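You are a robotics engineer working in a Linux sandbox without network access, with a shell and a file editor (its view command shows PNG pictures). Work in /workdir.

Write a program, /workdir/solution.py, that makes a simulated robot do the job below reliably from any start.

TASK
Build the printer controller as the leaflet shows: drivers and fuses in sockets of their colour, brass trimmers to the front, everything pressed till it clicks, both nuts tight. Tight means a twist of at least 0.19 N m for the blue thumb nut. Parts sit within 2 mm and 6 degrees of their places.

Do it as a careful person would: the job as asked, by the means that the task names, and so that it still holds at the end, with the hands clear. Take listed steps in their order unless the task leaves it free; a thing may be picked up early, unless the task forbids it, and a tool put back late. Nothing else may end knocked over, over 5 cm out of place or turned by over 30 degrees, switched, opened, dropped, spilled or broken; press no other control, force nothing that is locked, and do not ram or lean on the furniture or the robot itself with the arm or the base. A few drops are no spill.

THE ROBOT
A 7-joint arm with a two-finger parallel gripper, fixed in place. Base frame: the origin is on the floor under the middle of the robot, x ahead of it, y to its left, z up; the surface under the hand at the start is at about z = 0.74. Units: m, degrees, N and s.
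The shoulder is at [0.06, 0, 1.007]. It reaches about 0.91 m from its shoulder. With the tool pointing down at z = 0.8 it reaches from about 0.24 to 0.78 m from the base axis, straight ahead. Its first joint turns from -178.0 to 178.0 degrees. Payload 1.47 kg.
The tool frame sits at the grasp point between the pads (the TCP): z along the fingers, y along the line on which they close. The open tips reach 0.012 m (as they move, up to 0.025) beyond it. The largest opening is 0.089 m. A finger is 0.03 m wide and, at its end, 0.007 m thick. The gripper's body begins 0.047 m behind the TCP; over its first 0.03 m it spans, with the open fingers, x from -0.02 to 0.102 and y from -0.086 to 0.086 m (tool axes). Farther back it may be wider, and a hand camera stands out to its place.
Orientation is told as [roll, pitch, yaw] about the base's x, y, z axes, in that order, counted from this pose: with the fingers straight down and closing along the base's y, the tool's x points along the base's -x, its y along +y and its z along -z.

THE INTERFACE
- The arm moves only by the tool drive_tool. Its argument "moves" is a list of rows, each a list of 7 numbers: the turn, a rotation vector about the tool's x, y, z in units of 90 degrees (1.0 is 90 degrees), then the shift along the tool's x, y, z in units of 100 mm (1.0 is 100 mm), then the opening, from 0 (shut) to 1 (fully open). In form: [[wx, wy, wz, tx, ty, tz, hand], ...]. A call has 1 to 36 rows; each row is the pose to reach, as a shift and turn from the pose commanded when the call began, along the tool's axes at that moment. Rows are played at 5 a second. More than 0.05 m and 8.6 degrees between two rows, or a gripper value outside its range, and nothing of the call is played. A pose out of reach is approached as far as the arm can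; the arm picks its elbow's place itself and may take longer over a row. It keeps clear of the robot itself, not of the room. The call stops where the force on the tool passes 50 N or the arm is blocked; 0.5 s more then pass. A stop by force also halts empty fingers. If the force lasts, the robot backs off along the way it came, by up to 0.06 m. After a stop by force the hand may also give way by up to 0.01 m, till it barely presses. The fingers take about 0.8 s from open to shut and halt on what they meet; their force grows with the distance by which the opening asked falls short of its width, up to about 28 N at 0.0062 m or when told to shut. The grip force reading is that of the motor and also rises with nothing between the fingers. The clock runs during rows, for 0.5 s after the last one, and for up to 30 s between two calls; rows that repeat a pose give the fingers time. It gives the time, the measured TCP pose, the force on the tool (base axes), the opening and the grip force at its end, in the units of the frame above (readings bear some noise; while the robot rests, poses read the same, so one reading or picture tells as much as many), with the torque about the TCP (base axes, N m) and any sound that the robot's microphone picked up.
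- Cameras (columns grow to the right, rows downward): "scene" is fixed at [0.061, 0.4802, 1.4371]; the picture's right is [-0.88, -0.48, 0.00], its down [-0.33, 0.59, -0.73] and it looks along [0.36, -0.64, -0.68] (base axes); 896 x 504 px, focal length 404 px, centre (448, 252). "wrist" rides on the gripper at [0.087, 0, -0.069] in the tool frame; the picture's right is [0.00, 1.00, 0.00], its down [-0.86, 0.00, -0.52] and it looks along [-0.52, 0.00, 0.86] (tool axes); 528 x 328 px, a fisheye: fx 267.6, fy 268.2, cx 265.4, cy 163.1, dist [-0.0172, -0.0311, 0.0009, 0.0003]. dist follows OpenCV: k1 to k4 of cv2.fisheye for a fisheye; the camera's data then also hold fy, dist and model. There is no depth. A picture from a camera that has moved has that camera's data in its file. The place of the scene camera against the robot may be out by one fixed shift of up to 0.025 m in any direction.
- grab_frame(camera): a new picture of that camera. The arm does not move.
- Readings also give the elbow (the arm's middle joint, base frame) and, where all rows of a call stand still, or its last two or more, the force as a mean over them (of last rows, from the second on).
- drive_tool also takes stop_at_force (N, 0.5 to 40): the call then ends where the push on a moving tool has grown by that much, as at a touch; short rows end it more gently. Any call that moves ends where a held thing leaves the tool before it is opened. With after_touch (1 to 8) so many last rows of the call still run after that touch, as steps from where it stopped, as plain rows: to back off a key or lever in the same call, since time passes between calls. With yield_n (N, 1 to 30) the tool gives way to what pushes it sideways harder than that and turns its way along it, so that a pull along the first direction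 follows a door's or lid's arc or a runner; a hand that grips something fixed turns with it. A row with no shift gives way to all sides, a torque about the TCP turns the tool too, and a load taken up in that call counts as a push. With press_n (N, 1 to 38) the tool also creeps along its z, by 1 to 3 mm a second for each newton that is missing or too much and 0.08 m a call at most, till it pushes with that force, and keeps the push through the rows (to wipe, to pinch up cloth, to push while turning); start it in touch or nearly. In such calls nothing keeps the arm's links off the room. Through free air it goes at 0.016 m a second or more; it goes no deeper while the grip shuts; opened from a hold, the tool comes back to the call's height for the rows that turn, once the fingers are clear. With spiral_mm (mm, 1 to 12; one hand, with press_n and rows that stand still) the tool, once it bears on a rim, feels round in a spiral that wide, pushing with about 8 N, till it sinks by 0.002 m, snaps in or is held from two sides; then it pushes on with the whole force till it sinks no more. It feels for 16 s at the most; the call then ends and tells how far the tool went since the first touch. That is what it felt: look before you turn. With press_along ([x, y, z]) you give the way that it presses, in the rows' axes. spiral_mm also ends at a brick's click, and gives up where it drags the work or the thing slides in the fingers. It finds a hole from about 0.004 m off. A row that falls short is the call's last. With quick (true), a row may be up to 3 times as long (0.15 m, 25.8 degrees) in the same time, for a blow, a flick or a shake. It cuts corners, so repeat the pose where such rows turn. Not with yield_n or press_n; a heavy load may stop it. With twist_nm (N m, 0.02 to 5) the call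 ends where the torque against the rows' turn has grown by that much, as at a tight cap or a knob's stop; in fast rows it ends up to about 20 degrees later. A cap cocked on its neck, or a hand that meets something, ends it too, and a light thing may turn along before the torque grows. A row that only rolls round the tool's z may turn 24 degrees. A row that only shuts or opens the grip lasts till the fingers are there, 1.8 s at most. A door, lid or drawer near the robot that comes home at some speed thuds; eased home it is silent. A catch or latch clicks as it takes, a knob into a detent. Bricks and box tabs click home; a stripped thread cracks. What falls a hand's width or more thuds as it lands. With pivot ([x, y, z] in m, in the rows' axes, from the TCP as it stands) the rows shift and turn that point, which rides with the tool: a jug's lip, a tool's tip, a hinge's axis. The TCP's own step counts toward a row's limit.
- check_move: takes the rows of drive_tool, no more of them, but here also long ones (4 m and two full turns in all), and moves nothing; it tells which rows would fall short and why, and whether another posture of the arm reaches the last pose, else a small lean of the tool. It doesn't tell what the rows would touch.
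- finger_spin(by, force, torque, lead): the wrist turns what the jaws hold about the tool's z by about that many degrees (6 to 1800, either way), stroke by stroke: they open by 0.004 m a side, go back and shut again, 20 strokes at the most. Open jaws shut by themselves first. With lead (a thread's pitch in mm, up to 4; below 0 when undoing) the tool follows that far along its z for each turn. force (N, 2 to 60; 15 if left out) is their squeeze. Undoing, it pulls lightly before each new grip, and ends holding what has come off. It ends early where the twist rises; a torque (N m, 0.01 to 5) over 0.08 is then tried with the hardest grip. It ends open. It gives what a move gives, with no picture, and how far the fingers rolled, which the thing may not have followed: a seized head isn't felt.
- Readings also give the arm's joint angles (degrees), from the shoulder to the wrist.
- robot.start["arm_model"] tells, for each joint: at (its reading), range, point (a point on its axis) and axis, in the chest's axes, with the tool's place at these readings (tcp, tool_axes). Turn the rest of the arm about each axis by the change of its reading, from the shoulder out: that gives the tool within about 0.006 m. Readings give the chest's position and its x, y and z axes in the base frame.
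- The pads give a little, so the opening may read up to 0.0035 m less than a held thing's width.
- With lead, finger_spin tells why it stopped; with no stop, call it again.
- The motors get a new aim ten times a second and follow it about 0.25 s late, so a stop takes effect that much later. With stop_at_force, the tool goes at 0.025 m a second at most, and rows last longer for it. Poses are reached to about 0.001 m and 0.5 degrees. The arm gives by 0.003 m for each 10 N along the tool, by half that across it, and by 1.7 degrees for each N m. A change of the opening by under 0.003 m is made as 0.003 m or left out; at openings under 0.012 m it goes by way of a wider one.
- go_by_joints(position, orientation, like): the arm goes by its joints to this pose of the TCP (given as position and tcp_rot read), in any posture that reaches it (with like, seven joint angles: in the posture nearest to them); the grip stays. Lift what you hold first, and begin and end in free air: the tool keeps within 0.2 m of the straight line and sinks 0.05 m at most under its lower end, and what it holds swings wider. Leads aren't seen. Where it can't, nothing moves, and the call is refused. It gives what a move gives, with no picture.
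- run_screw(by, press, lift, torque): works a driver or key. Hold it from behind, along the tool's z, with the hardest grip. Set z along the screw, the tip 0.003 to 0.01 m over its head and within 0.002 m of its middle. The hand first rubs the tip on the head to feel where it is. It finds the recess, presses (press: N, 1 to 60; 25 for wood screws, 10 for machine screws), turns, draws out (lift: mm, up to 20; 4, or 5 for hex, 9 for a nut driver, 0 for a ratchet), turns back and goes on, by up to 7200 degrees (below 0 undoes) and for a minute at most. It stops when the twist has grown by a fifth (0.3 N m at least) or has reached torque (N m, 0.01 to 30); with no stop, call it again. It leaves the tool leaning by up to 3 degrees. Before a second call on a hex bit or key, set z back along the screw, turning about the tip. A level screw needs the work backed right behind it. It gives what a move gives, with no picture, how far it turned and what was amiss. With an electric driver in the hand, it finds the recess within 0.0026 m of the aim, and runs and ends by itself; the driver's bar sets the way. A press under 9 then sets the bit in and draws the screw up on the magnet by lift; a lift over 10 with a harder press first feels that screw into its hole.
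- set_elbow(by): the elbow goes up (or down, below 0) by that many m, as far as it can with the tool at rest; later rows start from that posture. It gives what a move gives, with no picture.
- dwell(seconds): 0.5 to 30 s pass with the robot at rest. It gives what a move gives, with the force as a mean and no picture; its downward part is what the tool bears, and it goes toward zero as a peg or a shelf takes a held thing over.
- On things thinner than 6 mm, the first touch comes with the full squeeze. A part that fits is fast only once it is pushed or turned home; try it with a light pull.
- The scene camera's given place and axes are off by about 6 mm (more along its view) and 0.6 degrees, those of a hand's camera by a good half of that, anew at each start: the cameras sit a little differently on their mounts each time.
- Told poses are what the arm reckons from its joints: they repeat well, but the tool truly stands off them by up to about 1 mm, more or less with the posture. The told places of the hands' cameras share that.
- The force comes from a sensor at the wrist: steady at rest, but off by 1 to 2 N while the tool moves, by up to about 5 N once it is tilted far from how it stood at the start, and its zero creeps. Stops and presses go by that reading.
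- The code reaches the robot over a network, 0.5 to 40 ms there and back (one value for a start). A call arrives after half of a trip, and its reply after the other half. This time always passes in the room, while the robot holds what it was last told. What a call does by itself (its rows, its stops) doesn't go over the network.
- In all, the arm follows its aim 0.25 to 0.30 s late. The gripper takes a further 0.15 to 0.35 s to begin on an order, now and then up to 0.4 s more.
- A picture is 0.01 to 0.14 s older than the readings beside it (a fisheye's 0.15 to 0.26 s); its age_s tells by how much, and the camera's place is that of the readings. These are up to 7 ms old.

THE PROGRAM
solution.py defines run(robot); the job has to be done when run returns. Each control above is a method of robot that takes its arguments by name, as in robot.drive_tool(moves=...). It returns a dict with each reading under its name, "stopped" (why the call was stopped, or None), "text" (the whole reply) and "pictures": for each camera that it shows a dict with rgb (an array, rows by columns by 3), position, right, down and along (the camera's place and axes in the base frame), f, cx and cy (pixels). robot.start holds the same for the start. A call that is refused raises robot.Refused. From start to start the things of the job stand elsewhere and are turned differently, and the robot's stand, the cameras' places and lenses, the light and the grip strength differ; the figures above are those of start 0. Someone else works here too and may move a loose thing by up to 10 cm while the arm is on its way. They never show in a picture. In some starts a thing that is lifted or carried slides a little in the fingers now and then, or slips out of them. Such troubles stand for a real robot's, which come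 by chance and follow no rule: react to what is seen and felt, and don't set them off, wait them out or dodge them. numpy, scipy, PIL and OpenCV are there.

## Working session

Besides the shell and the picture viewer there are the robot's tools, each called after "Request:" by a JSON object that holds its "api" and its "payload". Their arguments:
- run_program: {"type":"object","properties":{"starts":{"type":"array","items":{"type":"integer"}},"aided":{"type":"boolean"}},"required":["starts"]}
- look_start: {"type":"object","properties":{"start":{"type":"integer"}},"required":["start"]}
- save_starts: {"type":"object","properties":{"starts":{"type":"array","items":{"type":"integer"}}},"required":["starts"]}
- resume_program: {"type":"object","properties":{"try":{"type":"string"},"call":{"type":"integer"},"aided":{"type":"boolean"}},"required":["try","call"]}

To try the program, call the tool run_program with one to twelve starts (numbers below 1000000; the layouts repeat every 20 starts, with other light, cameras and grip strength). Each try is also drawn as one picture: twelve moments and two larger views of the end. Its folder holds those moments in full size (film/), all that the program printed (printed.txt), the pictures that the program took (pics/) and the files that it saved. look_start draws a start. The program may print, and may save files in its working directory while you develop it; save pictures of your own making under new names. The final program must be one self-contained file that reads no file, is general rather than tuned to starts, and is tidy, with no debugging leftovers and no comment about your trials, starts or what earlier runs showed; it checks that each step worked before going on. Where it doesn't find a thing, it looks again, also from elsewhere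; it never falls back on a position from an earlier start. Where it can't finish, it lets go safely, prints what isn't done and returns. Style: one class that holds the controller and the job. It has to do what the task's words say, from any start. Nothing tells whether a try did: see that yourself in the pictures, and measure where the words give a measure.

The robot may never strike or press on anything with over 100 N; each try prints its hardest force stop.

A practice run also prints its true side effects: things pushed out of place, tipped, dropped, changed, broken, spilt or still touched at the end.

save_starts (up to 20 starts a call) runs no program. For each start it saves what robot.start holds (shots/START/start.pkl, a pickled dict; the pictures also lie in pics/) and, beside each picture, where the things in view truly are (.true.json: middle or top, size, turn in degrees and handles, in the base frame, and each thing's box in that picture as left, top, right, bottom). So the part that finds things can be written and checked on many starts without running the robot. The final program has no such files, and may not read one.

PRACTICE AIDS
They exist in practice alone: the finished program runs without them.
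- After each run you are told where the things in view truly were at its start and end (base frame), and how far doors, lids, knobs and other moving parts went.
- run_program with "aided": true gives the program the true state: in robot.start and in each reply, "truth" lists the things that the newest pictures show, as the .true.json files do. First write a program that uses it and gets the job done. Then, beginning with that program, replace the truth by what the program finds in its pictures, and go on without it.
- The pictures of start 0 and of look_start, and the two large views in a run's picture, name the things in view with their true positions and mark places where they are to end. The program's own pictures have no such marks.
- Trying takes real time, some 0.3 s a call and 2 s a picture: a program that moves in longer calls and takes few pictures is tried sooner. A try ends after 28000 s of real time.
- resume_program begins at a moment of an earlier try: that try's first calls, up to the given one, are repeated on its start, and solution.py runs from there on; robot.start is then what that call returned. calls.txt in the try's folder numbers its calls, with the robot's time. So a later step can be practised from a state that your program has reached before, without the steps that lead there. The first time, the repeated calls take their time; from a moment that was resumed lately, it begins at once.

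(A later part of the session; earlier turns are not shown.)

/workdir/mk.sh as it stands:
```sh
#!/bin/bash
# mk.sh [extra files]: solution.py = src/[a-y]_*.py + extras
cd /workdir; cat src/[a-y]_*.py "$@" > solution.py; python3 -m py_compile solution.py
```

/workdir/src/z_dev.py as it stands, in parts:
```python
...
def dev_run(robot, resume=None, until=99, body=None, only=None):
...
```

```bash
cd /workdir && cat src/b_fit.py src/e_find.py
```

```text
# ---------------------------------------------------------------- solid models

def prism(paint, outline, low, high, axis=2):
    """A solid over an anticlockwise outline, from low to high along an axis (all in mm)."""
    outline = np.asarray(outline, float)
    ring = [np.roll(np.c_[outline, np.full(len(outline), h)], axis + 1, axis=1) * MM for h in (low, high)]
    faces = [ring[1], ring[0][::-1]]
    if high - low > 0.1:
        faces += [np.array([ring[0][i - 1], ring[0][i], ring[1][i], ring[1][i - 1]]) for i in range(len(outline))]
    return Record(paint=paint, faces=faces, low=ring[0].min(0), high=ring[1].max(0))


def block(paint, x, y, z):
    """A box; a side is (from, to), or one length about zero."""
    x, y, z = (sorted(side) if np.ndim(side) else (-side / 2, side / 2) for side in (x, y, z))
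    return prism(paint, [(x[0], y[0]), (x[1], y[0]), (x[1], y[1]), (x[0], y[1])], *z)


def rod(paint, at, across, span, axis=2):
    angles = np.linspace(0, 2 * np.pi, 16, endpoint=False)
    return prism(paint, np.add(at, across / 2 * np.c_[np.cos(angles), np.sin(angles)]), *span, axis)


def about(middle, length):
    return middle - length / 2, middle + length / 2


def mark(height):
    """The span of a flat mark on a face at this height."""
    return height, height + 0.02


def frame(paint, at, size, wall, z):
    """Four walls round a rectangular opening; size is taken over the walls."""
    (x, y), (w, d) = at, size
    return ([block(paint, about(x, w), about(y + s * (d - wall) / 2, wall), z) for s in (-1, 1)]
            + [block(paint, about(x + s * (w - wall) / 2, wall), about(y, d - 2 * wall), z) for s in (-1, 1)])


def build(solids):
    """A model to draw: faces of one paint that look the same way share a shade."""
    shades, faces, points = {}, [], []
    for index, solid in enumerate(solids):
        for corners in solid.faces:
            after = np.roll(corners, -1, 0)
            normal = unit(np.cross(corners, after).sum(0))
            main = int(np.argmax(np.abs(normal) + [1e-6, 0, 0]))
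            shade = shades.setdefault((solid.paint, "-+"[int(normal[main] > 0)] + "xyz"[main]), len(shades) + 1)
            first = len(points)
            for a, b in zip(corners, after):
                points += list(np.linspace(a, b, 1 + int(np.linalg.norm(b - a) / (8 * MM)), endpoint=False))
            faces.append((index, shade, slice(first, len(points)), normal, normal @ corners[0]))
    solid, shade, span, normal, offset = zip(*faces)
    return Record(points=np.array(points), solid=np.array(solid), shade=np.array((0,) + shade), span=span,
                  normal=np.array(normal), offset=np.array(offset), shades=shades,
                  low=np.array([s.low for s in solids]), high=np.array([s.high for s in solids]))


def resting(model, up):
    """The pose in which a model rests on the origin's level with one of its axes up."""
    T = DOWN if up[2] == -1 else pose(rot=Rotation.align_vectors([Z], [up])[0].as_matrix())
    points = apply(T, model.points)
    return shift(*-(points.min(0) + points.max(0))[:2] / 2, -points[:, 2].min()) @ T


def back_to_front(model, eye):
    """The faces turned to the eye (in the model's frame), in the order in which to paint them."""
    low, high = model.low[:, None], model.high[:, None]
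    below = high <= model.low + 1e-7
    above = low >= model.high - 1e-7
    cannot_hide = ((below & (eye >= high)) | (above & (eye <= low))).any(-1)
    hides = ~cannot_hide & cannot_hide.T
    waiting = hides.sum(1) - 0.1 * np.linalg.norm((model.low + model.high) / 2 - eye, axis=1)
    rank = np.zeros(len(waiting))
    for step in range(len(waiting)):
        solid = np.argmin(waiting)
        rank[solid], waiting[solid] = step, np.inf
        waiting -= hides[:, solid]
    facing = np.flatnonzero(model.normal @ eye > model.offset)
    return facing[np.argsort(rank[model.solid[facing]], kind="stable")]


def draw(view, model, T, window=None, fine=1):
    """Face numbers (0 is none) in a window (left, top, right, bottom) of the view."""
    left, top, right, bottom = window or (0, 0, *view.size)
    uv = project(view, apply(T, model.points))
    uv = np.round((((uv - (left, top) + 0.5) * fine) - 0.5) * 16).astype(np.int32)
    image = np.zeros(((bottom - top) * fine, (right - left) * fine), np.uint16)
    for face in back_to_front(model, apply(inv(T), view.camera[:3, 3])):
        cv2.fillPoly(image, [uv[model.span[face]]], int(face) + 1, shift=4)
    return image


def window_round(view, points, margin):
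    uv = project(view, points)
    low = np.clip(np.floor(uv.min(0) - margin), 0, view.size)
    high = np.clip(np.ceil(uv.max(0) + margin), 0, view.size)
    return tuple(int(v) for v in (*low, *high))


def grow(mask, by):
    disc = cv2.getStructuringElement(cv2.MORPH_ELLIPSE, (2 * by + 1,) * 2)
    return cv2.dilate(mask.astype(np.uint8), disc) > 0


def blur(image, sigma):
    return cv2.GaussianBlur(image, (0, 0), sigma, borderType=cv2.BORDER_REPLICATE).reshape(image.shape)


# ---------------------------------------------------------------- fitting a model to a picture

def coverage(view, model, faces, fine):
    """The share of each pixel that each shade covers, as blurred as the camera shows it."""
    h, w = faces.shape[0] // fine, faces.shape[1] // fine
    shade = model.shade[faces]
    present = np.flatnonzero(np.bincount(shade.ravel()))
    column = np.zeros(present[-1] + 1, int)
    column[present] = np.arange(len(present))
    cell = (np.arange(h * fine) // fine)[:, None] * w + np.arange(w * fine) // fine
    count = np.bincount((cell * len(present) + column[shade]).ravel(), minlength=w * h * len(present))
    return present, blur(count.reshape(h, w, -1).astype(np.float32) / fine ** 2, view.softness)


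def pixel_flow(view, model, T, faces, window, used):
    """How each used pixel of the drawn model moves with a twist of its pose."""
    left, top, right, bottom = window
    ray = rays(view, np.dstack(np.meshgrid(np.arange(left, right), np.arange(top, bottom))))
    eye = view.camera[:3, 3]
    normals = np.r_[[Z], model.normal @ T[:3, :3].T]
    gaps = np.r_[0, model.offset + normals[1:] @ (T[:3, 3] - eye)]
    depth = np.where(faces > 0, gaps[faces] / np.minimum((ray * normals[faces]).sum(-1), -1e-3), 9)
    depth = np.clip(depth, 0.02, 9).astype(np.float32)
    close, wide = (cv2.erode(depth, np.ones((size, size), np.uint8)) for size in (3, 25))
    point = eye + ray[used] * np.minimum(np.where(close < 9, close, wide), 1)[used, None]
    pixel = project(view, point)
    flow = np.stack([project(view, point + 1e-5 * axis) - pixel for axis in (X, Y, Z)], -1) / 1e-5
    return np.concatenate([flow, np.cross((point - T[:3, 3])[:, None], flow)], -1)


def compare(view, model, T, scale=1.0, tile=36):
    """Draws the model at T and compares its edges with the picture's. Light and glare are unknown, so
    each shade gets the colour that suits the picture best, tile by tile.

    Gives the normal equations of a step of the pose, the shades' colours, and how much of the edges
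    round the model is explained; None if too little of the model is in sight."""
    reach = int(2 + 2 * scale)
    window = left, top, right, bottom = window_round(view, apply(T, model.points), 2 * reach + 2)
    w, h = right - left, bottom - top
    if min(w, h) < 12:
        return None
    fine = 4 if w * h < 20000 else 3
    faces = draw(view, model, T, window, fine)
    coarse = faces[fine // 2::fine, fine // 2::fine]
    free = ~view.hidden[top:bottom, left:right]
    used = grow(coarse > 0, reach) & free
    if (used & (coarse > 0)).sum() < 30:
        return None
    present, cover = coverage(view, model, faces, fine)
    picture = view.rgb[top:bottom, left:right]
    weight = free.astype(np.float32)[..., None]
    near, far = (blur(weight, s * scale) + 1e-6 for s in (0.6, 2.2))

    def edges(image):
        image = blur(image * weight, 0.6 * scale)
        return image / near - blur(image, 2.12 * scale) / far

    basis, seen, cover = edges(cover), edges(picture)[used], cover[used]
    row, col = np.nonzero(used)
    slope = np.stack([basis[row, np.minimum(col + 1, w - 1)] - basis[row, np.maximum(col - 1, 0)],
                      basis[np.minimum(row + 1, h - 1), col] - basis[np.maximum(row - 1, 0), col]], -1) / 2
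    basis, area = basis[used], cover.sum(0)
    plain = (cover.T @ picture[used]) / (area[:, None] + 1e-3)
    flow = pixel_flow(view, model, T, coarse, window, used)

    size = tile * max(1, scale / 2)
    across, down = (max(1, int(length / size)) for length in (w, h))
    tiles = row * down // h * across + col * across // w
    information, pull, left_over, tint = np.zeros((6, 6)), np.zeros(6), 0.0, np.zeros_like(plain)
    for number in np.unique(tiles):
        here = tiles == number
        shades = np.abs(basis[here]).max(0) > 2e-3
        A, b = basis[here][:, shades], seen[here]
        trust = np.ones((len(b), 1))
        for _ in range(2):
            solver = np.linalg.inv((A * trust).T @ A + 0.01 * np.eye(shades.sum()))
            colours = solver @ ((A * trust).T @ b + 0.01 * plain[shades])
            miss = b - A @ colours
            error = (miss ** 2).sum(1)
            trust = 1 / (1 + error / (6 * error.mean() + 1e-5))[:, None]
        jacobian = -(colours.T @ slope[here][:, shades]) @ flow[here]
        flat = jacobian.reshape(len(b), -1)
        jacobian = (flat - A @ (solver @ ((A * trust).T @ flat))).reshape(-1, 6)
        noise = 10 * scale ** 2 * (error.mean() + 0.1 * (b ** 2).sum(1).mean() + 2e-5)
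        weighted = jacobian * np.repeat(trust, 3, 0) / noise
        information += weighted.T @ jacobian
        pull += weighted.T @ miss.ravel()
        left_over += error.sum()
        tint[shades] += cover[here][:, shades].sum(0)[:, None] * colours
    names = [next((name for name, n in model.shades.items() if n == shade), None) for shade in present]
    energy = float((seen ** 2).sum())
    return Record(pose=T, information=information, pull=pull, gain=energy - left_over, score=1 - left_over / energy,
                  colours=dict(zip(names, tint / (area[:, None] + 1e-3))), areas=dict(zip(names, area)),
                  sight=(used & (coarse > 0)).sum() / (coarse > 0).sum())


def fit(views, model, T, spread, scales=(2, 1, 1), axes=np.eye(3)):
    """The pose near T that suits the pictures best. spread tells how far (mm along, then degrees about
    the given axes) it may be expected to lie off."""
    both = np.kron(np.eye(2), axes)
    prior = both @ np.diag(np.r_[np.multiply(spread[:3], MM), np.radians(spread[3:])] ** -2.0) @ both.T
    start = T
    for scale in scales:
        for _ in range(4):
            results = [result for view in views if (result := compare(view, model, T, scale))]
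            if not results:
                return None
            information = sum(result.information for result in results)
            pull = sum(result.pull for result in results) - prior @ twist_between(start, T)
            step = np.linalg.solve(information + prior, pull)
            before, after = (project(views[0], apply(S, model.points)) for S in (T, nudge(T, step)))
            moved = np.abs(after - before).max()
            T = nudge(T, step * min(1, 3 * scale / (moved + 1e-9)))
            if moved < 0.12 * scale:
                break
    return Record(pose=T, information=information, score=np.mean([result.score for result in results]),
                  gain=sum(result.gain for result in results))


def solve_mount(views, model, T, mount, told):
    """The camera's mount and the pose of a level thing at T's height that make all views of it agree."""
    arm_error = np.diag(np.r_[[0.3 * MM] * 3, [0.0015] * 3] ** 2)
    doubt = np.r_[[4 * MM] * 3, [0.008] * 3, 1, 1, 0.05 * MM, 0.001, 0.001, 1]
    for scales in ((4, 3, 2), (2, 1), (1,)):
        sightings = []
        for view in views:
            view.camera = view.tool @ mount
            result = fit([view], model, T, np.multiply((2, 2, 2, 0.4, 0.4, 0.4), scales[0]), scales)
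            if result:
                weight = np.linalg.inv(np.linalg.inv(result.information + np.eye(6)) + arm_error)
                sightings.append((view.tool, inv(view.camera) @ result.pose, np.linalg.cholesky(weight).T))

        def misses(x):
            return np.concatenate([x / doubt] + [w @ twist_between(nudge(T, x[6:]), tool @ nudge(told, x[:6]) @ seen)
                                                 for tool, seen, w in sightings])

        x = least_squares(misses, np.zeros(12), x_scale=MM, loss="soft_l1").x
        mount, T = nudge(told, x[:6]), level(nudge(T, x[6:]), T[2, 3])
    return mount, T


# ---------------------------------------------------------------- finding things by their looks

PAINTS = dict(red=(1.35, 0.35, 0.3), green=(0.45, 1.15, 0.62), purple=(0.78, 0.45, 1.05), white=(2, 1.95, 1.85),
              blue=(0.42, 0.66, 1.35), yellow=(1.6, 1.35, 0.3), black=(0.33, 0.33, 0.34), brass=(1.5, 1.25, 0.75),
              metal=(1.7, 1.7, 1.7), steel=(1.3, 1.3, 1.3), slate=(0.62, 0.62, 0.65), navy=(0.28, 0.42, 0.72),
              pine=(0.4, 1, 0.6), teal=(0.4, 0.8, 0.75))
HUES = dict(red=-8, yellow=-80, green=-132, blue=108, purple=55)
TABLE_GREY = 0.45


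def face_colours(model, T):
    """The colours to be expected of the table and of each face."""
    colours = np.full((len(model.shade), 3), TABLE_GREY, np.float32)
    upward = np.r_[1, np.maximum(model.normal @ T[2, :3], 0)]
    for (paint, _), shade in model.shades.items():
        here, dim = model.shade == shade, 0.3 if paint.endswith("metal") else 0.55
        light = (dim + (1 - dim) * upward[here, None]) * (0.4 if paint.startswith("dark") else 1)
        colours[here] *= light * PAINTS[paint.split()[-1]]
    return colours


def tones(rgb):
    """Logarithmic colours, with hue counting for more than brightness."""
    logs = np.log(rgb + 0.05)
    return 1.7 * logs - 0.7 * logs.mean(-1, keepdims=True)


def likeness(plan, model, T, margin=4):
    """How like the model (1 is exactly) the plan looks, for each shift of T; and the shift of the first entry."""
    window = left, top, right, bottom = window_round(plan, apply(T, model.points), margin + 1)
    faces = draw(plan, model, T, window, 4)
    drawn, solid = (cv2.resize(image, (right - left, bottom - top), interpolation=cv2.INTER_AREA)
                    for image in (face_colours(model, T)[faces], np.float32(faces > 0)))
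    shadow = 0.5 * blur(solid, 5 * MM / plan.step) * (1 - solid)
    mask = grow(solid > 0.5, margin).astype(np.float32)
    wanted = tones(blur(drawn * (1 - shadow[..., None]), plan.softness))
    wanted = (wanted - wanted[mask > 0].mean(0)) * mask[..., None]
    seen = tones(plan.rgb)
    seen[plan.hidden] = np.median(seen, axis=(0, 1))

    def slide(image, kernel):
        return cv2.matchTemplate(np.ascontiguousarray(image), kernel, cv2.TM_CCORR)

    spread = slide((seen ** 2).sum(2), mask) - sum(slide(seen[..., c], mask) ** 2 for c in range(3)) / mask.sum()
    return 2 * slide(seen, wanted) / (spread + (wanted ** 2).sum()), np.array([-left, -top])


def best_matches(plan, model, poses):
    """Each of the poses, shifted to where it suits the plan best, as (likeness, pose), the best first."""
    found = []
    for T in poses:
        scores, first = likeness(plan, model, T)
        _, score, _, at = cv2.minMaxLoc(scores)
        found.append((score, shift(*(first + at) * (plan.step, -plan.step), 0) @ T))
    return sorted(found, key=lambda match: -match[0])


def find_large(view, model, T, half, turns):
    """The likeness and pose of a large flat thing in a square round T, turned from it by up to so many degrees."""
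    plan = plan_view(view, T[:3, 3], half, half / 110)
    _, rough = best_matches(plan, model, [T @ turn(Z, yaw) for yaw in range(-turns, turns, 5)])[0]
    return best_matches(plan, model, [pose(T[:3, 3], rough[:3, :3]) @ turn(Z, yaw) for yaw in range(-3, 4)])[0]


# ---------------------------------------------------------------- a height map of the bench

CELL = 2 * MM
BENCH_CORNER, BENCH_CELLS = np.array([-0.38, -0.32]), (440, 340)
LEVELS = np.array([2, 6, 10, 14, 19, 25, 33, 43, 55, 70, 88, 108, 130]) * MM


def table_tone(views, base):
    """The colour that prevails round the base."""
    points = bench_points(base, 0)[60:260:4, 80:330:4]
    seen = [sample(view, tones(view.rgb), points)[sample(view, np.float32(~view.hidden), points) > 0.9] for view in views]
    return np.median(np.concatenate(seen), axis=0)


def bare_table(view, usual):
    """The pixels that show the table: large smooth patches of its usual colour."""
    tone = blur(tones(view.rgb), 0.9)
    slope = np.sqrt(sum((np.gradient(tone, axis=axis) ** 2).mean(2) for axis in (0, 1)))
    grey = (tone - usual).mean(2)
    alike = (np.abs(tone - usual - grey[..., None]).max(2) < 0.13) & (grey < 0.25) & (grey > -0.55) & ~view.hidden
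    if not alike.any():
        return alike
    smooth = alike & ~grow(slope > 0.012 + 1.5 * np.percentile(slope[alike], 35), 1)
    _, patch, stats, _ = cv2.connectedComponentsWithStats(np.uint8(smooth), connectivity=4)
    return grow(smooth & (stats[patch, cv2.CC_STAT_AREA] > 1200), 2) & ~view.hidden


def bench_points(base, z):
    cells = BENCH_CORNER + pixel_grid(BENCH_CELLS) * CELL
    return apply(base, np.dstack([cells, np.full(cells.shape[:2], z)]))


def height_map(views, base, usual):
    """How high things may stand on each cell, and the cells of the bench. Space is empty where a fifth of
    the views see the table through it."""
    masks = [np.dstack([bare_table(view, usual), ~view.hidden]).astype(np.float32) for view in views]
    heights = np.zeros(BENCH_CELLS[::-1], np.float32)
    for z, above in zip(LEVELS, np.r_[LEVELS[1:], 0.2]):
        points = bench_points(base, z)
        bare, seen = sum((sample(view, mask, points) > 0.5) * 1 for view, mask in zip(views, masks)).transpose(2, 0, 1)
        if z == LEVELS[0]:
            stats = cv2.connectedComponentsWithStats(np.uint8(~grow(bare <= 0.7 * seen, 3)))[2][1:]
            left, top, width, depth, _ = stats[stats[:, cv2.CC_STAT_AREA].argmax()]
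            bench = np.zeros(bare.shape, bool)
            bench[max(top - 2, 0):top + depth + 2, max(left - 2, 0):left + width + 2] = True
        heights[(bare < np.maximum(seen / 5, 1)) & (seen > 0) & bench & (heights > z - 20 * MM)] = (z + above) / 2
    return heights, bench


def cells_of(points, base):
    """Row and column of the cells under points."""
    cells = np.round((apply(inv(base), points)[..., :2] - BENCH_CORNER) / CELL).astype(int)
    return tuple(np.clip(cells[..., i], 0, BENCH_CELLS[i] - 1) for i in (1, 0))


def solid_heights(model, T, base):
    """The height map of a model."""
    heights = np.zeros(BENCH_CELLS[::-1], np.float32)
    solids = [apply(T, corners_of(*box)) for box in zip(model.low, model.high)]
    for corners in sorted(solids, key=lambda corners: corners[:, 2].max()):
        outline = cv2.convexHull(np.int32(np.c_[cells_of(corners, base)[::-1]]))
        cv2.fillConvexPoly(heights, outline, corners[:, 2].max() - base[2, 3])
    return heights


def widened(heights, by):
    return cv2.dilate(heights, cv2.getStructuringElement(cv2.MORPH_ELLIPSE, (2 * round(by / CELL) + 1,) * 2))


def spots_on(taken, base):
    """Points that cover the small things in a map of taken cells, each with the area of its patch."""
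    taken = np.uint8(grow(~grow(~taken, 2), 2))
    _, patch, stats, _ = cv2.connectedComponentsWithStats(taken, connectivity=4)
    inside = cv2.distanceTransform(taken, cv2.DIST_L2, 5) * CELL
    inside = blur(inside * ~grow(inside > 34 * MM, 20), 1)
    points, spots = bench_points(base, 0), []
    while inside.max() > 4 * MM:
        cell = np.unravel_index(inside.argmax(), inside.shape)
        spots.append(Record(at=points[cell], area=stats[patch[cell], cv2.CC_STAT_AREA] * CELL ** 2,
                            search=8 * MM, matches={}))
        inside[np.linalg.norm(points - points[cell], axis=2) < max(15 * MM, 1.3 * inside.max())] = 0
    return spots


def plan_of(view, part, middle, search):
    step = max(np.linalg.norm(view.camera[:3, 3] - middle) / view.focal[0], part.radius / 26)
    return plan_view(view, middle, search + part.radius + 16 * step, step)


def find_small(view, part, rests, spot, search, turn_step=15):
    """How like a part the view looks within some distance of a spot: (likeness, pose), the best first."""
    plan = plan_of(view, part, spot + 6 * MM * Z, search)
    return best_matches(plan, part.model, [shift(spot) @ turn(Z, yaw) @ rest for rest, period in rests
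                                           for yaw in range(0, period, turn_step)])


def views_of(views, spot):
    """The views that show a spot, those from straight above first."""
    def clear(view):
        ring = spot + 15 * MM * np.array([[X, Y, -X, -Y, 0 * Z]])
        return sample(view, np.float32(view.hidden), ring, outside=1).max() == 0

    return sorted(filter(clear, views), key=lambda view: np.linalg.norm(view.camera[:3, 3] - spot))


def likeness_at(views, part, T):
    """How like the part at this very pose the views look."""
    scores = []
    for view in views:
        field, (x, y) = likeness(plan_of(view, part, apply(T, part.middle), 0), part.model, T)
        scores.append(field[max(-y - 1, 0):2 - y, max(-x - 1, 0):2 - x].max())
    return float(np.mean(scores))


def has_its_colour(views, part, T, usual):
    """Whether the part's main paint shows where it should, judged against the table's usual tone."""
    own = [shade for (paint, _), shade in part.model.shades.items() if paint == part.paint]
    pixels = np.concatenate([tones(view.rgb)[np.isin(part.model.shade[draw(view, part.model, T)], own) & ~view.hidden]
                             for view in views])
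    if not len(pixels):
        return False
    red, green, blue = np.median(pixels, axis=0) - usual
    strength, hue = np.hypot(red - green, blue - green), heading((red - green, blue - green))
    return strength > 0.3 and abs(wrap(hue - HUES[part.paint])) < 22 if part.paint in HUES else strength < 0.55


def recognise(views, part, rests, spot, search):
    """The pose of a part near a spot that suits close views best, with its fit and likeness; or None."""
    guesses = [sorted((match for view in views for match in find_small(view, part, [rest], spot, search, 10)),
                      key=lambda match: -match[0]) for rest in rests]
    best, found = max(matches[0][0] for matches in guesses), []
    for matches in guesses:
        tried = []
        for score, T in matches:
            if score > 0.65 * best and all(apart(T, S)[1] > 40 for S in tried) and len(tried) < 4:
                tried.append(T)
                loose = (2, 2, 3, 2, 2, 6) if T[2, 2] > 0.9 else (2, 2, 3, 10, 10, 6)
                if result := fit(views, part.model, T, loose):
                    result.likeness = likeness_at(views, part, result.pose)
                    found.append(result)
    if not found:
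        return None
    first = max(found, key=lambda result: result.score + result.likeness)
    rivals = [result for result in found if result.score + result.likeness > first.score + first.likeness - 0.25]
    return max(rivals, key=lambda result: result.gain / abs(first.gain) + result.likeness)
```

```bash
cd /workdir && cat > x1.py <<'EOF'
def run(robot):
    dev_run(robot, only=[0, 11, 12])
EOF
./mk.sh src/z_dev.py x1.py
```

```text
(no output)
```

Request:
{"api": "run_program", "payload": {"starts": [4,6,11,7]}}

```text
start 4: the program ran to its end; ended at 489 s after 362 calls; force stops 0; side effects: none; picture: runs/021_start4/film.png
truly, at the start (base frame, m): controller cover middle [0.422, 0.556, 0.756], turned -50.0 degrees; controller board middle [0.152, 0.459, 0.757], turned -42.0 degrees; red stepper driver middle [0.438, 0.203, 0.746], turned -17.0 degrees; green stepper driver middle [0.384, 0.291, 0.746], turned 88.0 degrees; purple stepper driver middle [0.403, 0.144, 0.746], turned -31.0 degrees; white stepper driver middle [0.422, 0.272, 0.746], turned -78.0 degrees; blue stepper driver middle [0.241, 0.298, 0.746], turned -48.0 degrees; small heat sink middle [0.256, 0.377, 0.746], turned 3.0 degrees; small heat sink middle [0.283, 0.59, 0.746], turned 30.0 degrees; small heat sink middle [0.43, 0.455, 0.746], turned -33.0 degrees; small heat sink middle [0.511, 0.302, 0.746], turned -23.0 degrees; small heat sink middle [0.425, 0.319, 0.746], turned 44.0 degrees; radio module middle [0.666, 0.428, 0.747], turned 120.0 degrees; red fuse middle [0.207, 0.626, 0.747], turned 166.0 degrees; yellow fuse middle [0.177, 0.573, 0.755], turned -45.0 degrees; green terminal block middle [0.287, 0.423, 0.745], turned -100.0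 degrees
truly, at the end (base frame, m): controller cover middle [0.422, 0.556, 0.756], turned -50.0 degrees; controller board middle [0.352, 0.458, 0.756], turned -45.0 degrees; red stepper driver middle [0.438, 0.203, 0.746], turned -17.0 degrees; green stepper driver middle [0.384, 0.291, 0.746], turned 88.0 degrees; purple stepper driver middle [0.403, 0.144, 0.746], turned -31.0 degrees; white stepper driver middle [0.422, 0.272, 0.746], turned -78.0 degrees; blue stepper driver middle [0.241, 0.298, 0.746], turned -48.0 degrees; small heat sink middle [0.256, 0.377, 0.746], turned 3.0 degrees; small heat sink middle [0.283, 0.59, 0.746], turned 30.0 degrees; small heat sink middle [0.43, 0.455, 0.746], turned -33.0 degrees; small heat sink middle [0.511, 0.302, 0.746], turned -23.0 degrees; small heat sink middle [0.425, 0.319, 0.746], turned 44.0 degrees; radio module middle [0.666, 0.428, 0.747], turned 120.0 degrees; red fuse middle [0.313, 0.472, 0.764], turned 135.0 degrees; yellow fuse middle [0.365, 0.42, 0.764], turned -45.0 degrees; green terminal block middle [0.287, 0.423, 0.745], turned -100.0 degrees
solution.py:1195: UserWarning: Gimbal lock detected. Setting third angle to zero since it is not possible to uniquely determine all angles.
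  for guess in self.guesses(part, count, least):

start 6: the program ran to its end; ended at 1783 s after 1232 calls; force stops 0; side effects: none; picture: runs/021_start6/film.png
truly, at the start (base frame, m): controller cover middle [0.448, 0.515, 0.756], turned -48.0 degrees; controller board middle [0.193, 0.436, 0.757], turned -47.0 degrees; red stepper driver middle [0.418, 0.229, 0.746], turned -16.0 degrees; green stepper driver middle [0.281, 0.276, 0.746], turned 147.0 degrees; purple stepper driver middle [0.514, 0.222, 0.746], turned -51.0 degrees; white stepper driver middle [0.348, 0.298, 0.746], turned -25.0 degrees; blue stepper driver middle [0.342, 0.223, 0.746], turned -53.0 degrees; small heat sink middle [0.414, 0.125, 0.746], turned 83.0 degrees; small heat sink middle [0.56, 0.368, 0.746], turned -117.0 degrees; small heat sink middle [0.223, 0.322, 0.746], turned 128.0 degrees; small heat sink middle [0.402, 0.476, 0.746], turned 34.0 degrees; small heat sink middle [0.394, 0.295, 0.746], turned -132.0 degrees; radio module middle [0.24, 0.493, 0.747], turned -134.0 degrees; red fuse middle [0.235, 0.59, 0.745], turned 97.0 degrees; yellow fuse middle [0.206, 0.562, 0.745], turned 7.0 degrees; green terminal block middle [0.397, 0.748, 0.745], turned 67.0 degrees
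truly, at the end (base frame, m): controller cover middle [0.448, 0.515, 0.756], turned -48.0 degrees; controller board middle [0.387, 0.423, 0.756], turned -45.0 degrees; red stepper driver middle [0.418, 0.229, 0.746], turned -16.0 degrees; purple stepper driver middle [0.514, 0.222, 0.746], turned -51.0 degrees; white stepper driver middle [0.348, 0.298, 0.746], turned -25.0 degrees; blue stepper driver middle [0.342, 0.223, 0.746], turned -53.0 degrees; small heat sink middle [0.414, 0.125, 0.746], turned 83.0 degrees; small heat sink middle [0.56, 0.368, 0.746], turned -117.0 degrees; small heat sink middle [0.223, 0.322, 0.746], turned 128.0 degrees; small heat sink middle [0.402, 0.476, 0.746], turned 34.0 degrees; small heat sink middle [0.394, 0.295, 0.746], turned -132.0 degrees; radio module middle [0.24, 0.493, 0.747], turned -134.0 degrees; red fuse middle [0.349, 0.436, 0.764], turned 135.0 degrees; yellow fuse middle [0.401, 0.384, 0.767], turned -45.0 degrees; green terminal block middle [0.397, 0.748, 0.745], turned 67.0 degrees; green terminal block middle [0.301, 0.597, 0.745], turned 61.0 degrees
yellow fuse: the grip missed it
solution.py:1195: UserWarning: Gimbal lock detected. Setting third angle to zero since it is not possible to uniquely determine all angles.
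  for guess in self.guesses(part, count, least):
yellow fuse: it was not found
yellow fuse: it was not found
yellow fuse: it was not found
yellow fuse: it did not click
yellow fuse: it was not found
the yellow fuse is not fitted

start 11: the program ran to its end; ended at 625 s after 487 calls; force stops 0; side effects: none; picture: runs/021_start11/film.png
truly, at the start (base frame, m): controller cover middle [0.626, 0.004, 0.756], turned -107.0 degrees; controller board middle [0.315, 0.078, 0.757], turned -102.0 degrees; red stepper driver middle [0.352, -0.11, 0.746], turned -122.0 degrees; green stepper driver middle [0.313, -0.055, 0.746], turned -90.0 degrees; purple stepper driver middle [0.303, -0.186, 0.746], turned -70.0 degrees; white stepper driver middle [0.415, -0.159, 0.746], turned 5.0 degrees; blue stepper driver middle [0.289, -0.107, 0.746], turned -122.0 degrees; small heat sink middle [0.326, -0.317, 0.746], turned -163.0 degrees; small heat sink middle [0.429, 0.126, 0.746], turned 136.0 degrees; small heat sink middle [0.459, -0.207, 0.746], turned 0.0 degrees; small heat sink middle [0.409, 0.055, 0.746], turned 98.0 degrees; small heat sink middle [0.49, -0.186, 0.746], turned -126.0 degrees; radio module middle [0.384, -0.205, 0.747], turned 161.0 degrees; red fuse middle [0.495, 0.181, 0.745], turned -141.0 degrees; yellow fuse middle [0.446, 0.164, 0.747], turned 22.0 degrees; green terminal block middle [0.53, 0.0, 0.745], turned 5.0 degrees
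truly, at the end (base frame, m): controller cover middle [0.626, 0.004, 0.756], turned -107.0 degrees; controller board middle [0.473, -0.025, 0.756], turned -90.0 degrees; red stepper driver middle [0.352, -0.11, 0.746], turned -122.0 degrees; green stepper driver middle [0.313, -0.055, 0.746], turned -90.0 degrees; purple stepper driver middle [0.303, -0.186, 0.746], turned -70.0 degrees; white stepper driver middle [0.415, -0.159, 0.746], turned 5.0 degrees; blue stepper driver middle [0.289, -0.107, 0.746], turned -122.0 degrees; small heat sink middle [0.326, -0.317, 0.746], turned -163.0 degrees; small heat sink middle [0.429, 0.126, 0.746], turned 136.0 degrees; small heat sink middle [0.459, -0.207, 0.746], turned 0.0 degrees; small heat sink middle [0.409, 0.055, 0.746], turned 98.0 degrees; small heat sink middle [0.49, -0.186, 0.746], turned -126.0 degrees; radio module middle [0.384, -0.205, 0.747], turned 161.0 degrees; red fuse middle [0.423, 0.013, 0.749], turned 86.0 degrees; yellow fuse middle [0.446, 0.164, 0.747], turned 22.0 degrees; green terminal block middle [0.53, 0.0, 0.745], turned 5.0 degrees
red fuse: the grip missed it
red fuse: it is no longer where it was
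red fuse: a finger met something
red fuse: the grip missed it
red fuse: the grip missed it
red fuse: nothing was felt at its place
the red fuse is not fitted

start 7: the program ran to its end; ended at 429 s after 302 calls; force stops 0; side effects: none; picture: runs/021_start7/film.png
truly, at the start (base frame, m): controller cover middle [0.479, 0.505, 0.756], turned -42.0 degrees; controller board middle [0.204, 0.373, 0.757], turned -41.0 degrees; red stepper driver middle [0.453, 0.172, 0.746], turned -80.0 degrees; green stepper driver middle [0.308, 0.292, 0.746], turned -29.0 degrees; purple stepper driver middle [0.414, 0.149, 0.746], turned -42.0 degrees; white stepper driver middle [0.365, 0.207, 0.746], turned -165.0 degrees; blue stepper driver middle [0.53, 0.197, 0.746], turned -74.0 degrees; small heat sink middle [0.422, 0.2, 0.746], turned 147.0 degrees; small heat sink middle [0.529, 0.256, 0.746], turned -10.0 degrees; small heat sink middle [0.271, 0.399, 0.746], turned -129.0 degrees; small heat sink middle [0.407, 0.317, 0.746], turned 7.0 degrees; small heat sink middle [0.542, 0.12, 0.746], turned 46.0 degrees; radio module middle [0.551, 0.35, 0.747], turned -128.0 degrees; red fuse middle [0.279, 0.534, 0.755], turned -45.0 degrees; yellow fuse middle [0.238, 0.528, 0.745], turned 123.0 degrees; green terminal block middle [0.315, 0.594, 0.745], turned 30.0 degrees
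truly, at the end (base frame, m): controller cover middle [0.479, 0.505, 0.756], turned -42.0 degrees; controller board middle [0.423, 0.387, 0.756], turned -45.0 degrees; green stepper driver middle [0.308, 0.292, 0.746], turned -29.0 degrees; blue stepper driver middle [0.53, 0.197, 0.746], turned -74.0 degrees; small heat sink middle [0.422, 0.2, 0.746], turned 147.0 degrees; small heat sink middle [0.529, 0.256, 0.746], turned -10.0 degrees; small heat sink middle [0.271, 0.399, 0.746], turned -129.0 degrees; small heat sink middle [0.407, 0.317, 0.746], turned 7.0 degrees; small heat sink middle [0.542, 0.12, 0.746], turned 46.0 degrees; radio module middle [0.551, 0.35, 0.747], turned -128.0 degrees; red fuse middle [0.384, 0.401, 0.763], turned -45.0 degrees; yellow fuse middle [0.437, 0.348, 0.764], turned 135.0 degrees; green terminal block middle [0.315, 0.594, 0.745], turned 30.0 degrees; green terminal block middle [0.498, 0.391, 0.745], turned -155.0 degrees; cover fan middle [0.587, 0.28, 0.745], turned 145.0 degrees; blue thumb nut middle [0.595, 0.381, 0.746], turned 141.0 degrees
solution.py:1195: UserWarning: Gimbal lock detected. Setting third angle to zero since it is not possible to uniquely determine all angles.
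  for guess in self.guesses(part, count, least):
```

```bash
cd /workdir; for s in 4 7; do echo == $s; grep "^#" runs/021_start$s/log.txt | cut -c1-170; done
```

```text
== 4
# base [352.3, 458.3, 740.0, 0.0, 0.0, -44.9] mount [-3.   2.4  0.7] 66 spots
# ==== checkpoint 0 call 123 real 74 sim 55
# inspect board ([152.5, 459.3, 752.0, -0.5, 0.2, -41.4], (0.71))
# grip board [-0.0, -0.0, 17.5, 180.0, 0.1, 180.0] cost 0 w 58.0 gap 68.0  direct
# hover ([152.7, 459.3, 752.1, -0.1, 0.1, -41.4], (0.64), 'off', ([ 0.2, -0.1]))
# in hand 0.53 [-0.   0.  -0.2] [ 0.5 -0.3  0.4] gap 0.0
# offered [-0.1  0.1  1.1]
# pressed [ 0.5 -0.3  0.2] True
# ==== checkpoint 11 call 160 real 100 sim 77
# ranked red fuse 0.9 [209.5, 642.8]
# inspect red fuse ([205.8, 617.1, 748.2, 107.0, 1.8, 167.1], (0.48), 0.92, True)
# grip red fuse [-0.8, 24.5, 9.0, 1.1, -61.0, 90.8] cost 591 w 19.1 gap 24.1  
# hover ([205.8, 616.8, 748.2, 107.0, 1.8, 166.6], (0.56), 'off', ([-0. , -0.3]))
# put down [386.4, 186.2, 748.3, 107.0, 1.8, -165.0] cost -538 touch 0.1
# inspect red fuse ([388.8, 187.3, 742.6, 87.9, -0.6, -164.3], (0.91), 0.85, True)
# grip red fuse [0.3, 22.9, 27.8, -180.0, 27.9, 89.4] cost 0 w 18.9 gap 28.9 slanted direct
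# hover ([388.2, 187.6, 742.6, 87.9, -0.6, -163.5], (0.9), 'off', ([-0.6,  0.3]))
# slant touch -1.1595895086346486
# in hand 0.67 [ 0.7  0.2 -0.7] [-0.1  0.8  0.3] gap 0.0
# offered [-0.3  0.1  4.9]
# spiralled [ 1.5 -0.9  0.5]
# pressed [ 0.8 -1.  -4.5] True
# ==== checkpoint 12 call 235 real 205 sim 136
# ranked yellow fuse 0.74 [581.5, 119.4]
# inspect yellow fuse ([570.3, 102.9, 749.3, 114.7, -4.7, 89.7], (0.24), 0.23, False)
# ranked yellow fuse 0.67 [528.3, 401.9]
# ranked yellow fuse 0.67 [528.3, 401.9]
# ranked yellow fuse 0.69 [173.3, 574.6]
# inspect yellow fuse ([178.7, 574.0, 745.7, -1.7, 0.5, 135.0], (0.35), 0.8, True)
# grip yellow fuse [0.0, -0.0, 35.3, -180.0, 0.0, -90.0] cost 745 w 18.8 gap 28.8  direct
# hover ([178.1, 573.0, 745.7, -0.0, -0.0, 135.3], (0.47), 'off', ([-0.6, -0.9]))
# in hand 0.87 [ 0.2  0.3 -0.1] [ 0.  -2.7  0.1] gap -0.5
# offered [-0.5  0.1  4.9]
# spiralled [-0.1  1.   1. ]
# pressed [-0.8  1.3 -2.2] True
# ==== checkpoint 3 call 362 real 342 sim 210
== 7
# mend [  4. -16.  54. 128.  15.  63.   5.]
# mended [ 58.  -9.   4. 128.   1.  61.  17.] ((0.0005564667801122985), (0.08941093816311706))
# base [423.4, 387.3, 740.0, 0.0, 0.0, -45.1] mount [1.3 3.1 0. ] 47 spots
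# ==== checkpoint 0 call 128 real 77 sim 59
# mend [ 75. -24. -65. 127. -24.  66. -23.]
# mended [  9.  -9.  -6. 128.  -1.  61. -41.] ((0.00021554616786348567), (0.11453629450503879))
# inspect board ([204.2, 373.3, 752.2, -0.1, 0.3, -41.1], (0.73))
# grip board [-8.0, -0.0, 17.5, 180.0, 0.1, 180.0] cost 64 w 58.0 gap 68.0  direct
# hover ([204.4, 373.1, 752.0, -0.1, 0.1, -41.1], (0.65), 'off', ([ 0.2, -0.2]))
# in hand 0.62 [-0.1 -0.1 -0.3] [ 0.3 -0.3 -0.2] gap 0.0
# offered [0.3 0.2 0.9]
# pressed [-0.  0.  0.] True
# ==== checkpoint 11 call 168 real 105 sim 80
# ranked red fuse 0.82 [460.6, 185.5]
# inspect red fuse ([455.4, 159.4, 751.8, 97.9, 9.6, -167.9], (0.37), 0.6, True)
# ranked red fuse 0.82 [525.9, 34.6]
# inspect red fuse ([562.2, 72.8, 743.1, 66.2, 0.0, -43.3], (0.31), 0.32, True)
# ranked red fuse 0.76 [287.9, 521.7]
# mend [-25. -11.  34. 128.   8.  61.  35.]
# mended [  5.  -9.   6. 128.   1.  61.  40.] ((0.00040830845962815283), (0.44317921566773016))
# inspect red fuse ([280.3, 534.7, 745.0, -2.3, -0.3, 135.2], (0.56), 0.81, True)
# grip red fuse [-0.0, 0.0, 35.0, 180.0, 0.0, 0.0] cost 1427 w 5.0 gap 10.0  direct
# hover ([280.0, 533.6, 745.0, -0.0, 0.0, 134.2], (0.5), 'off', ([-0.4, -1.1]))
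# in hand 0.38 [-0.3  0.7  0.1] [0.  0.5 0. ] gap 0.0
# offered [-0.2 -0.1  3.7]
# spiralled [-0.3 -0.3  1.2]
# pressed [-0.3 -0.3 -2.2] True
# ==== checkpoint 12 call 230 real 195 sim 128
# ranked yellow fuse 0.9 [229.4, 524.0]
# inspect yellow fuse ([230.4, 522.5, 743.0, 87.5, 11.9, 123.0], (0.71), 0.94, True)
# grip yellow fuse [1.2, 25.3, 10.6, 92.4, -0.5, 23.9] cost 1510 w 19.3 gap 24.3  
# hover ([230.4, 522.5, 743.0, 87.5, 11.9, 122.3], (0.51), 'off', ([-0.1,  0. ]))
# put down [346.4, 354.7, 744.1, 87.5, 11.9, 29.5] cost -954 touch -0.9
# inspect yellow fuse ([345.9, 354.4, 742.4, 90.7, 0.7, 30.2], (0.73), 0.91, True)
# grip yellow fuse [-0.3, 23.7, 26.6, 180.0, 30.7, 90.7] cost 0 w 18.9 gap 28.9 slanted direct
# hover ([346.0, 354.1, 742.4, 90.7, 0.7, 29.4], (0.9), 'off', ([ 0.1, -0.3]))
# slant touch -0.4922909246666807
# in hand 0.4 [ 0.4  0.2 -0.2] [-0.  -0.6 -0. ] gap 0.0
# offered [0.5 0.7 4.4]
# spiralled [ 0.4 -0.8  0.3]
# pressed [ 0.7 -0.4 -3.8] True
# ==== checkpoint 3 call 302 real 270 sim 181
```

```bash
cd /workdir && for s in 11; do echo == $s; grep "^#" runs/021_start$s/log.txt | cut -c1-170; done; cat dev.py
```

```text
== 11
# mend [ 54. -64. -69. 123. -57.  92.   2.]
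# mended [-48.  -9.   5. 128.   1.  61. -43.] ((0.000779491243432302), (0.14452212193543068))
# base [472.1, -24.4, 740.0, 0.0, 0.0, -89.9] mount [-4.2 -4.5  6.3] 60 spots
# ==== checkpoint 0 call 128 real 81 sim 60
# inspect board ([313.9, 77.8, 751.8, -0.5, -0.0, -101.5], (0.73))
# grip board [-8.0, -0.0, 17.7, -179.9, 0.0, 0.0] cost 180 w 58.0 gap 63.0  direct
# hover ([314.0, 77.5, 751.9, -0.1, -0.0, -101.6], (0.7), 'off', ([ 0.1, -0.3]))
# in hand 0.6 [-0.1  0.5  0. ] [-0.7 -0.1 -0.1] gap 0.0
# offered [ 0.6 -0.3  1.3]
# pressed [ 0.5 -0.5  0.2] True
# ==== checkpoint 11 call 167 real 108 sim 82
# ranked red fuse 0.91 [486.4, 194.6]
# inspect red fuse ([500.6, 172.6, 742.7, 78.3, -12.5, -140.1], (0.49), 0.89, True)
# grip red fuse [6.1, 27.0, 1.3, 0.0, -65.4, 77.2] cost 2130 w 19.4 gap 24.4  
# hover ([500.7, 172.2, 742.7, 78.3, -12.5, -140.8], (0.56), 'off', ([ 0.1, -0.4]))
# TROUBLE red fuse the grip missed it
# ranked red fuse 0.91 [486.4, 194.6]
# mend [-74.  39. 108. 125. -39.  74. -75.]
# mended [  23.   -9.   -2.  128.   -0.   61. -105.] ((0.0005058468252880351), (0.246942415066227))
# inspect red fuse ([486.2, 195.3, 745.8, 95.5, 7.2, 43.5], (0.34), 0.9, True)
# grip red fuse [5.2, 22.7, 7.5, 84.5, -0.0, 7.2] cost 2219 w 19.4 gap 24.4  
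# hover ([485.9, 194.8, 745.8, 95.5, 7.2, 43.8], (0.17), 'off', ([-0.4, -0.5]))
# TROUBLE red fuse it is no longer where it was
# ranked red fuse 0.91 [486.4, 194.6]
# inspect red fuse ([503.3, 176.2, 741.1, 77.4, -7.3, -136.9], (0.43), 0.88, True)
# grip red fuse [-6.4, 25.3, 15.4, 102.5, -1.0, 4.6] cost 1562 w 19.2 gap 24.2  
# hover ([504.0, 177.1, 741.1, 77.4, -7.3, -135.7], (0.66), 'off', ([0.7, 0.9]))
# TROUBLE red fuse a finger met something
# ranked red fuse 0.91 [486.4, 194.6]
# inspect red fuse ([503.7, 176.3, 742.4, 78.8, -9.4, -135.7], (0.46), 0.89, True)
# grip red fuse [3.9, 27.1, -1.0, 3.0, -53.0, 78.4] cost 1700 w 19.7 gap 24.7  
# hover ([503.7, 176.8, 742.4, 78.8, -9.4, -135.7], (0.49), 'off', ([0. , 0.5]))
# TROUBLE red fuse the grip missed it
# ranked red fuse 0.91 [486.4, 194.6]
# inspect red fuse ([473.8, 181.7, 762.1, -162.8, 2.4, 91.4], (0.56), 0.3, False)
# ranked red fuse 0.83 [417.2, -483.1]
# inspect red fuse ([384.0, -445.7, 761.1, -173.9, 8.7, 170.8], (0.45), 0.42, False)
# ranked red fuse 0.77 [335.7, -103.1]
# inspect red fuse ([358.3, -99.3, 742.5, 75.2, 0.0, -32.2], (0.23), 0.54, True)
# mend [ 53. -62. -69. 123. -56.  91.   1.]
# mended [-40.  -9.  -2. 128.  -1.  61. -42.] ((0.0005326598941924745), (0.24363756194009462))
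# ranked red fuse 0.83 [468.2, 233.1]
# inspect red fuse ([468.1, 233.1, 742.4, 89.2, -0.1, 96.9], (0.74), 0.75, True)
# grip red fuse [-11.6, 27.9, 9.9, 90.8, -0.3, 23.9] cost 5449 w 19.0 gap 24.0  
# hover ([467.8, 233.2, 742.4, 89.2, -0.1, 97.8], (0.56), 'off', ([-0.2,  0.2]))
# TROUBLE red fuse the grip missed it
# ranked red fuse 0.83 [468.2, 233.1]
# inspect red fuse ([464.7, 235.8, 743.3, 90.2, 2.3, 90.1], (0.78), 0.72, True)
# grip red fuse [-16.8, 25.7, 9.4, 89.8, 0.2, 50.3] cost 5629 w 19.0 gap 24.0  
# hover ([464.8, 237.1, 743.3, 90.2, 2.3, 90.6], (0.74), 'off', ([0.2, 1.2]))
# put down [330.5, -260.2, 743.0, 90.2, 2.3, -180.0] cost 1774 touch 0.2
# inspect red fuse ([332.7, -260.9, 742.7, 89.4, -3.1, -178.6], (0.85), 0.88, True)
# grip red fuse [1.2, 23.0, 27.2, -180.0, 29.4, 86.9] cost 0 w 19.0 gap 29.0 slanted direct
# hover ([333.4, -262.4, 742.7, 89.4, -3.1, -179.2], (0.91), 'off', ([ 0.7, -1.5]))
# slant touch 0.3900665533406755
# in hand 0.77 [ 0.1  0.4 -0.7] [-0.1 -1.5  0.2] gap 0.0
# offered [-0.9 -0.7  4.9]
# spiralled [-5.9 -0.3 -3.6]
# pressed [-5.9 -0.3 -3.6] False
# TROUBLE red fuse nothing was felt at its place
# END Traceback (most recent call last):
import os; os.environ["OPENBLAS_NUM_THREADS"]="1"
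import pickle,sys,time,json,glob
for _f in sorted(glob.glob('/workdir/src/[a-y]_*.py')): exec(compile(open(_f).read(),_f,'exec'))
np.set_printoptions(precision=2,suppress=True,linewidth=190)
from vw import grid,label
def asview(d):
    v=Record(**d); v.rgb=v.rgb.astype(np.float32)/255; v.hidden=hidden_by_hand(v,2); return v
def rundir(run,start=None): return sorted(glob.glob(f'/workdir/runs/{run}_start{"*" if start is None else start}'))[0]
def load(run,start=None): return [asview(d) for d in pickle.load(open(rundir(run,start)+'/views.pkl','rb'))]
def picview(p,tool,gap,corr=np.eye(4),name=''):
    told=pose(p['position'],Rotation.from_matrix(np.c_[p['right'],p['down'],p['along']]).as_matrix())
    return asview(dict(camera=told@corr,focal=np.array([p['f'],p['fy']]),centre=np.array([p['cx'],p['cy']]),lens=np.r_[p['dist'][::-1],1],size=(528,328),rgb=p['rgb'],softness=0.85,tool=tool,gap=gap,name=name))
def oldload(run):
    C=pickle.load(open('/workdir/cal3.pkl','rb'))[1]
    return [picview(s['pic'],pose(s['p'],s['R']),s['gap'],C,s['name']) for s in pickle.load(open(rundir(run)+'/shots.pkl','rb')) if 'fy' in s['pic']]
def startview(s):
    st=pickle.load(open(f'/workdir/shots/{s}/start.pkl','rb'))
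    return picview(st['pictures']['wrist'],pose(st['position'],Rotation.from_euler('xyz',st['tcp_rot'],degrees=True).as_matrix()@np.diag([-1,1,-1])),st['finger_gap'])
def truth(s): return json.load(open(f'/workdir/shots/{s%20}/pics/000_scene.true.json'))['things']
def u8(rgb,g=1): return np.ascontiguousarray(np.clip(rgb[...,::-1]*255*g,0,255).astype(np.uint8))
def overlay(v,items,window=None,k=4,raw=False,margin=8):
    if window is None: window=window_round(v,apply(items[0][1],items[0][0].points),margin)
    l,t,r,b=window
    im=cv2.resize(v.rgb[t:b,l:r,::-1],None,fx=k,fy=k,interpolation=cv2.INTER_CUBIC)
    im=np.clip(im*235/max(np.percentile(im,99.5),0.25),0,255).astype(np.uint8)
    if not raw:
      for m,T in items:
        f=m.shade[draw(v,m,T,window,k)]
        e=(f!=np.roll(f,1,0))|(f!=np.roll(f,1,1)); im[e]=(0.4*im[e]+0.6*np.array([0,255,255])).astype(np.uint8)
    return np.ascontiguousarray(im[::-1,::-1] if v.lens is not None else im)
def pad(im,w,h):
    s=min(1,w/im.shape[1],h/im.shape[0]); im=cv2.resize(im,None,fx=s,fy=s,interpolation=cv2.INTER_AREA) if s<1 else im
    o=np.zeros((h,w,3),np.uint8); o[:im.shape[0],:im.shape[1]]=im[:h,:w]; return o
def show(T): return np.round(np.r_[T[:3,3]*1000,Rotation.from_matrix(T[:3,:3]).as_euler('xyz',degrees=True)],1).tolist()
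def P(x,y,z,yaw): return shift(x*MM,y*MM,z*MM)@turn(Z,yaw)
def surveyed(run,st):
    base,mount=pickle.load(open(rundir(run,st)+'/cal.pkl','rb'))[:2]
    vs=[v for v in load(run,st) if 'survey' in v.name or 'listcomp' in v.name]
    for v in vs: v.camera=v.tool@mount; v.hidden=hidden_by_hand(v,2)
    return base,vs
PB={p.name.replace(' driver',' stepper driver').replace('heat sink','small heat sink').replace('terminal','green terminal'):p for p in SMALL_PARTS}
def state(run,st,tag):
    d=pickle.load(open(f'{rundir(run,st)}/state_{tag}.pkl','rb'))
    for k in ('loose','fixed'): d[k]=cv2.imdecode(d[k],-1).astype(np.float32)/1e5
    return Record(**d)
ALL={p.name:p for p in [BOARD,COVER,*SMALL_PARTS]}
def R6(x,y,z,a,b,c): return pose(np.array([x,y,z])*MM,Rotation.from_euler('xyz',[a,b,c],degrees=True).as_matrix())
def crop(v,p,items,h=45,k=3,raw=False):
    u=project(v,p); l,t=int(np.clip(u[0]-h,0,528-2*h)),int(np.clip(u[1]-h,0,328-2*h))
    return overlay(v,items,(l,t,l+2*h,t+2*h),k=k,raw=raw)
```

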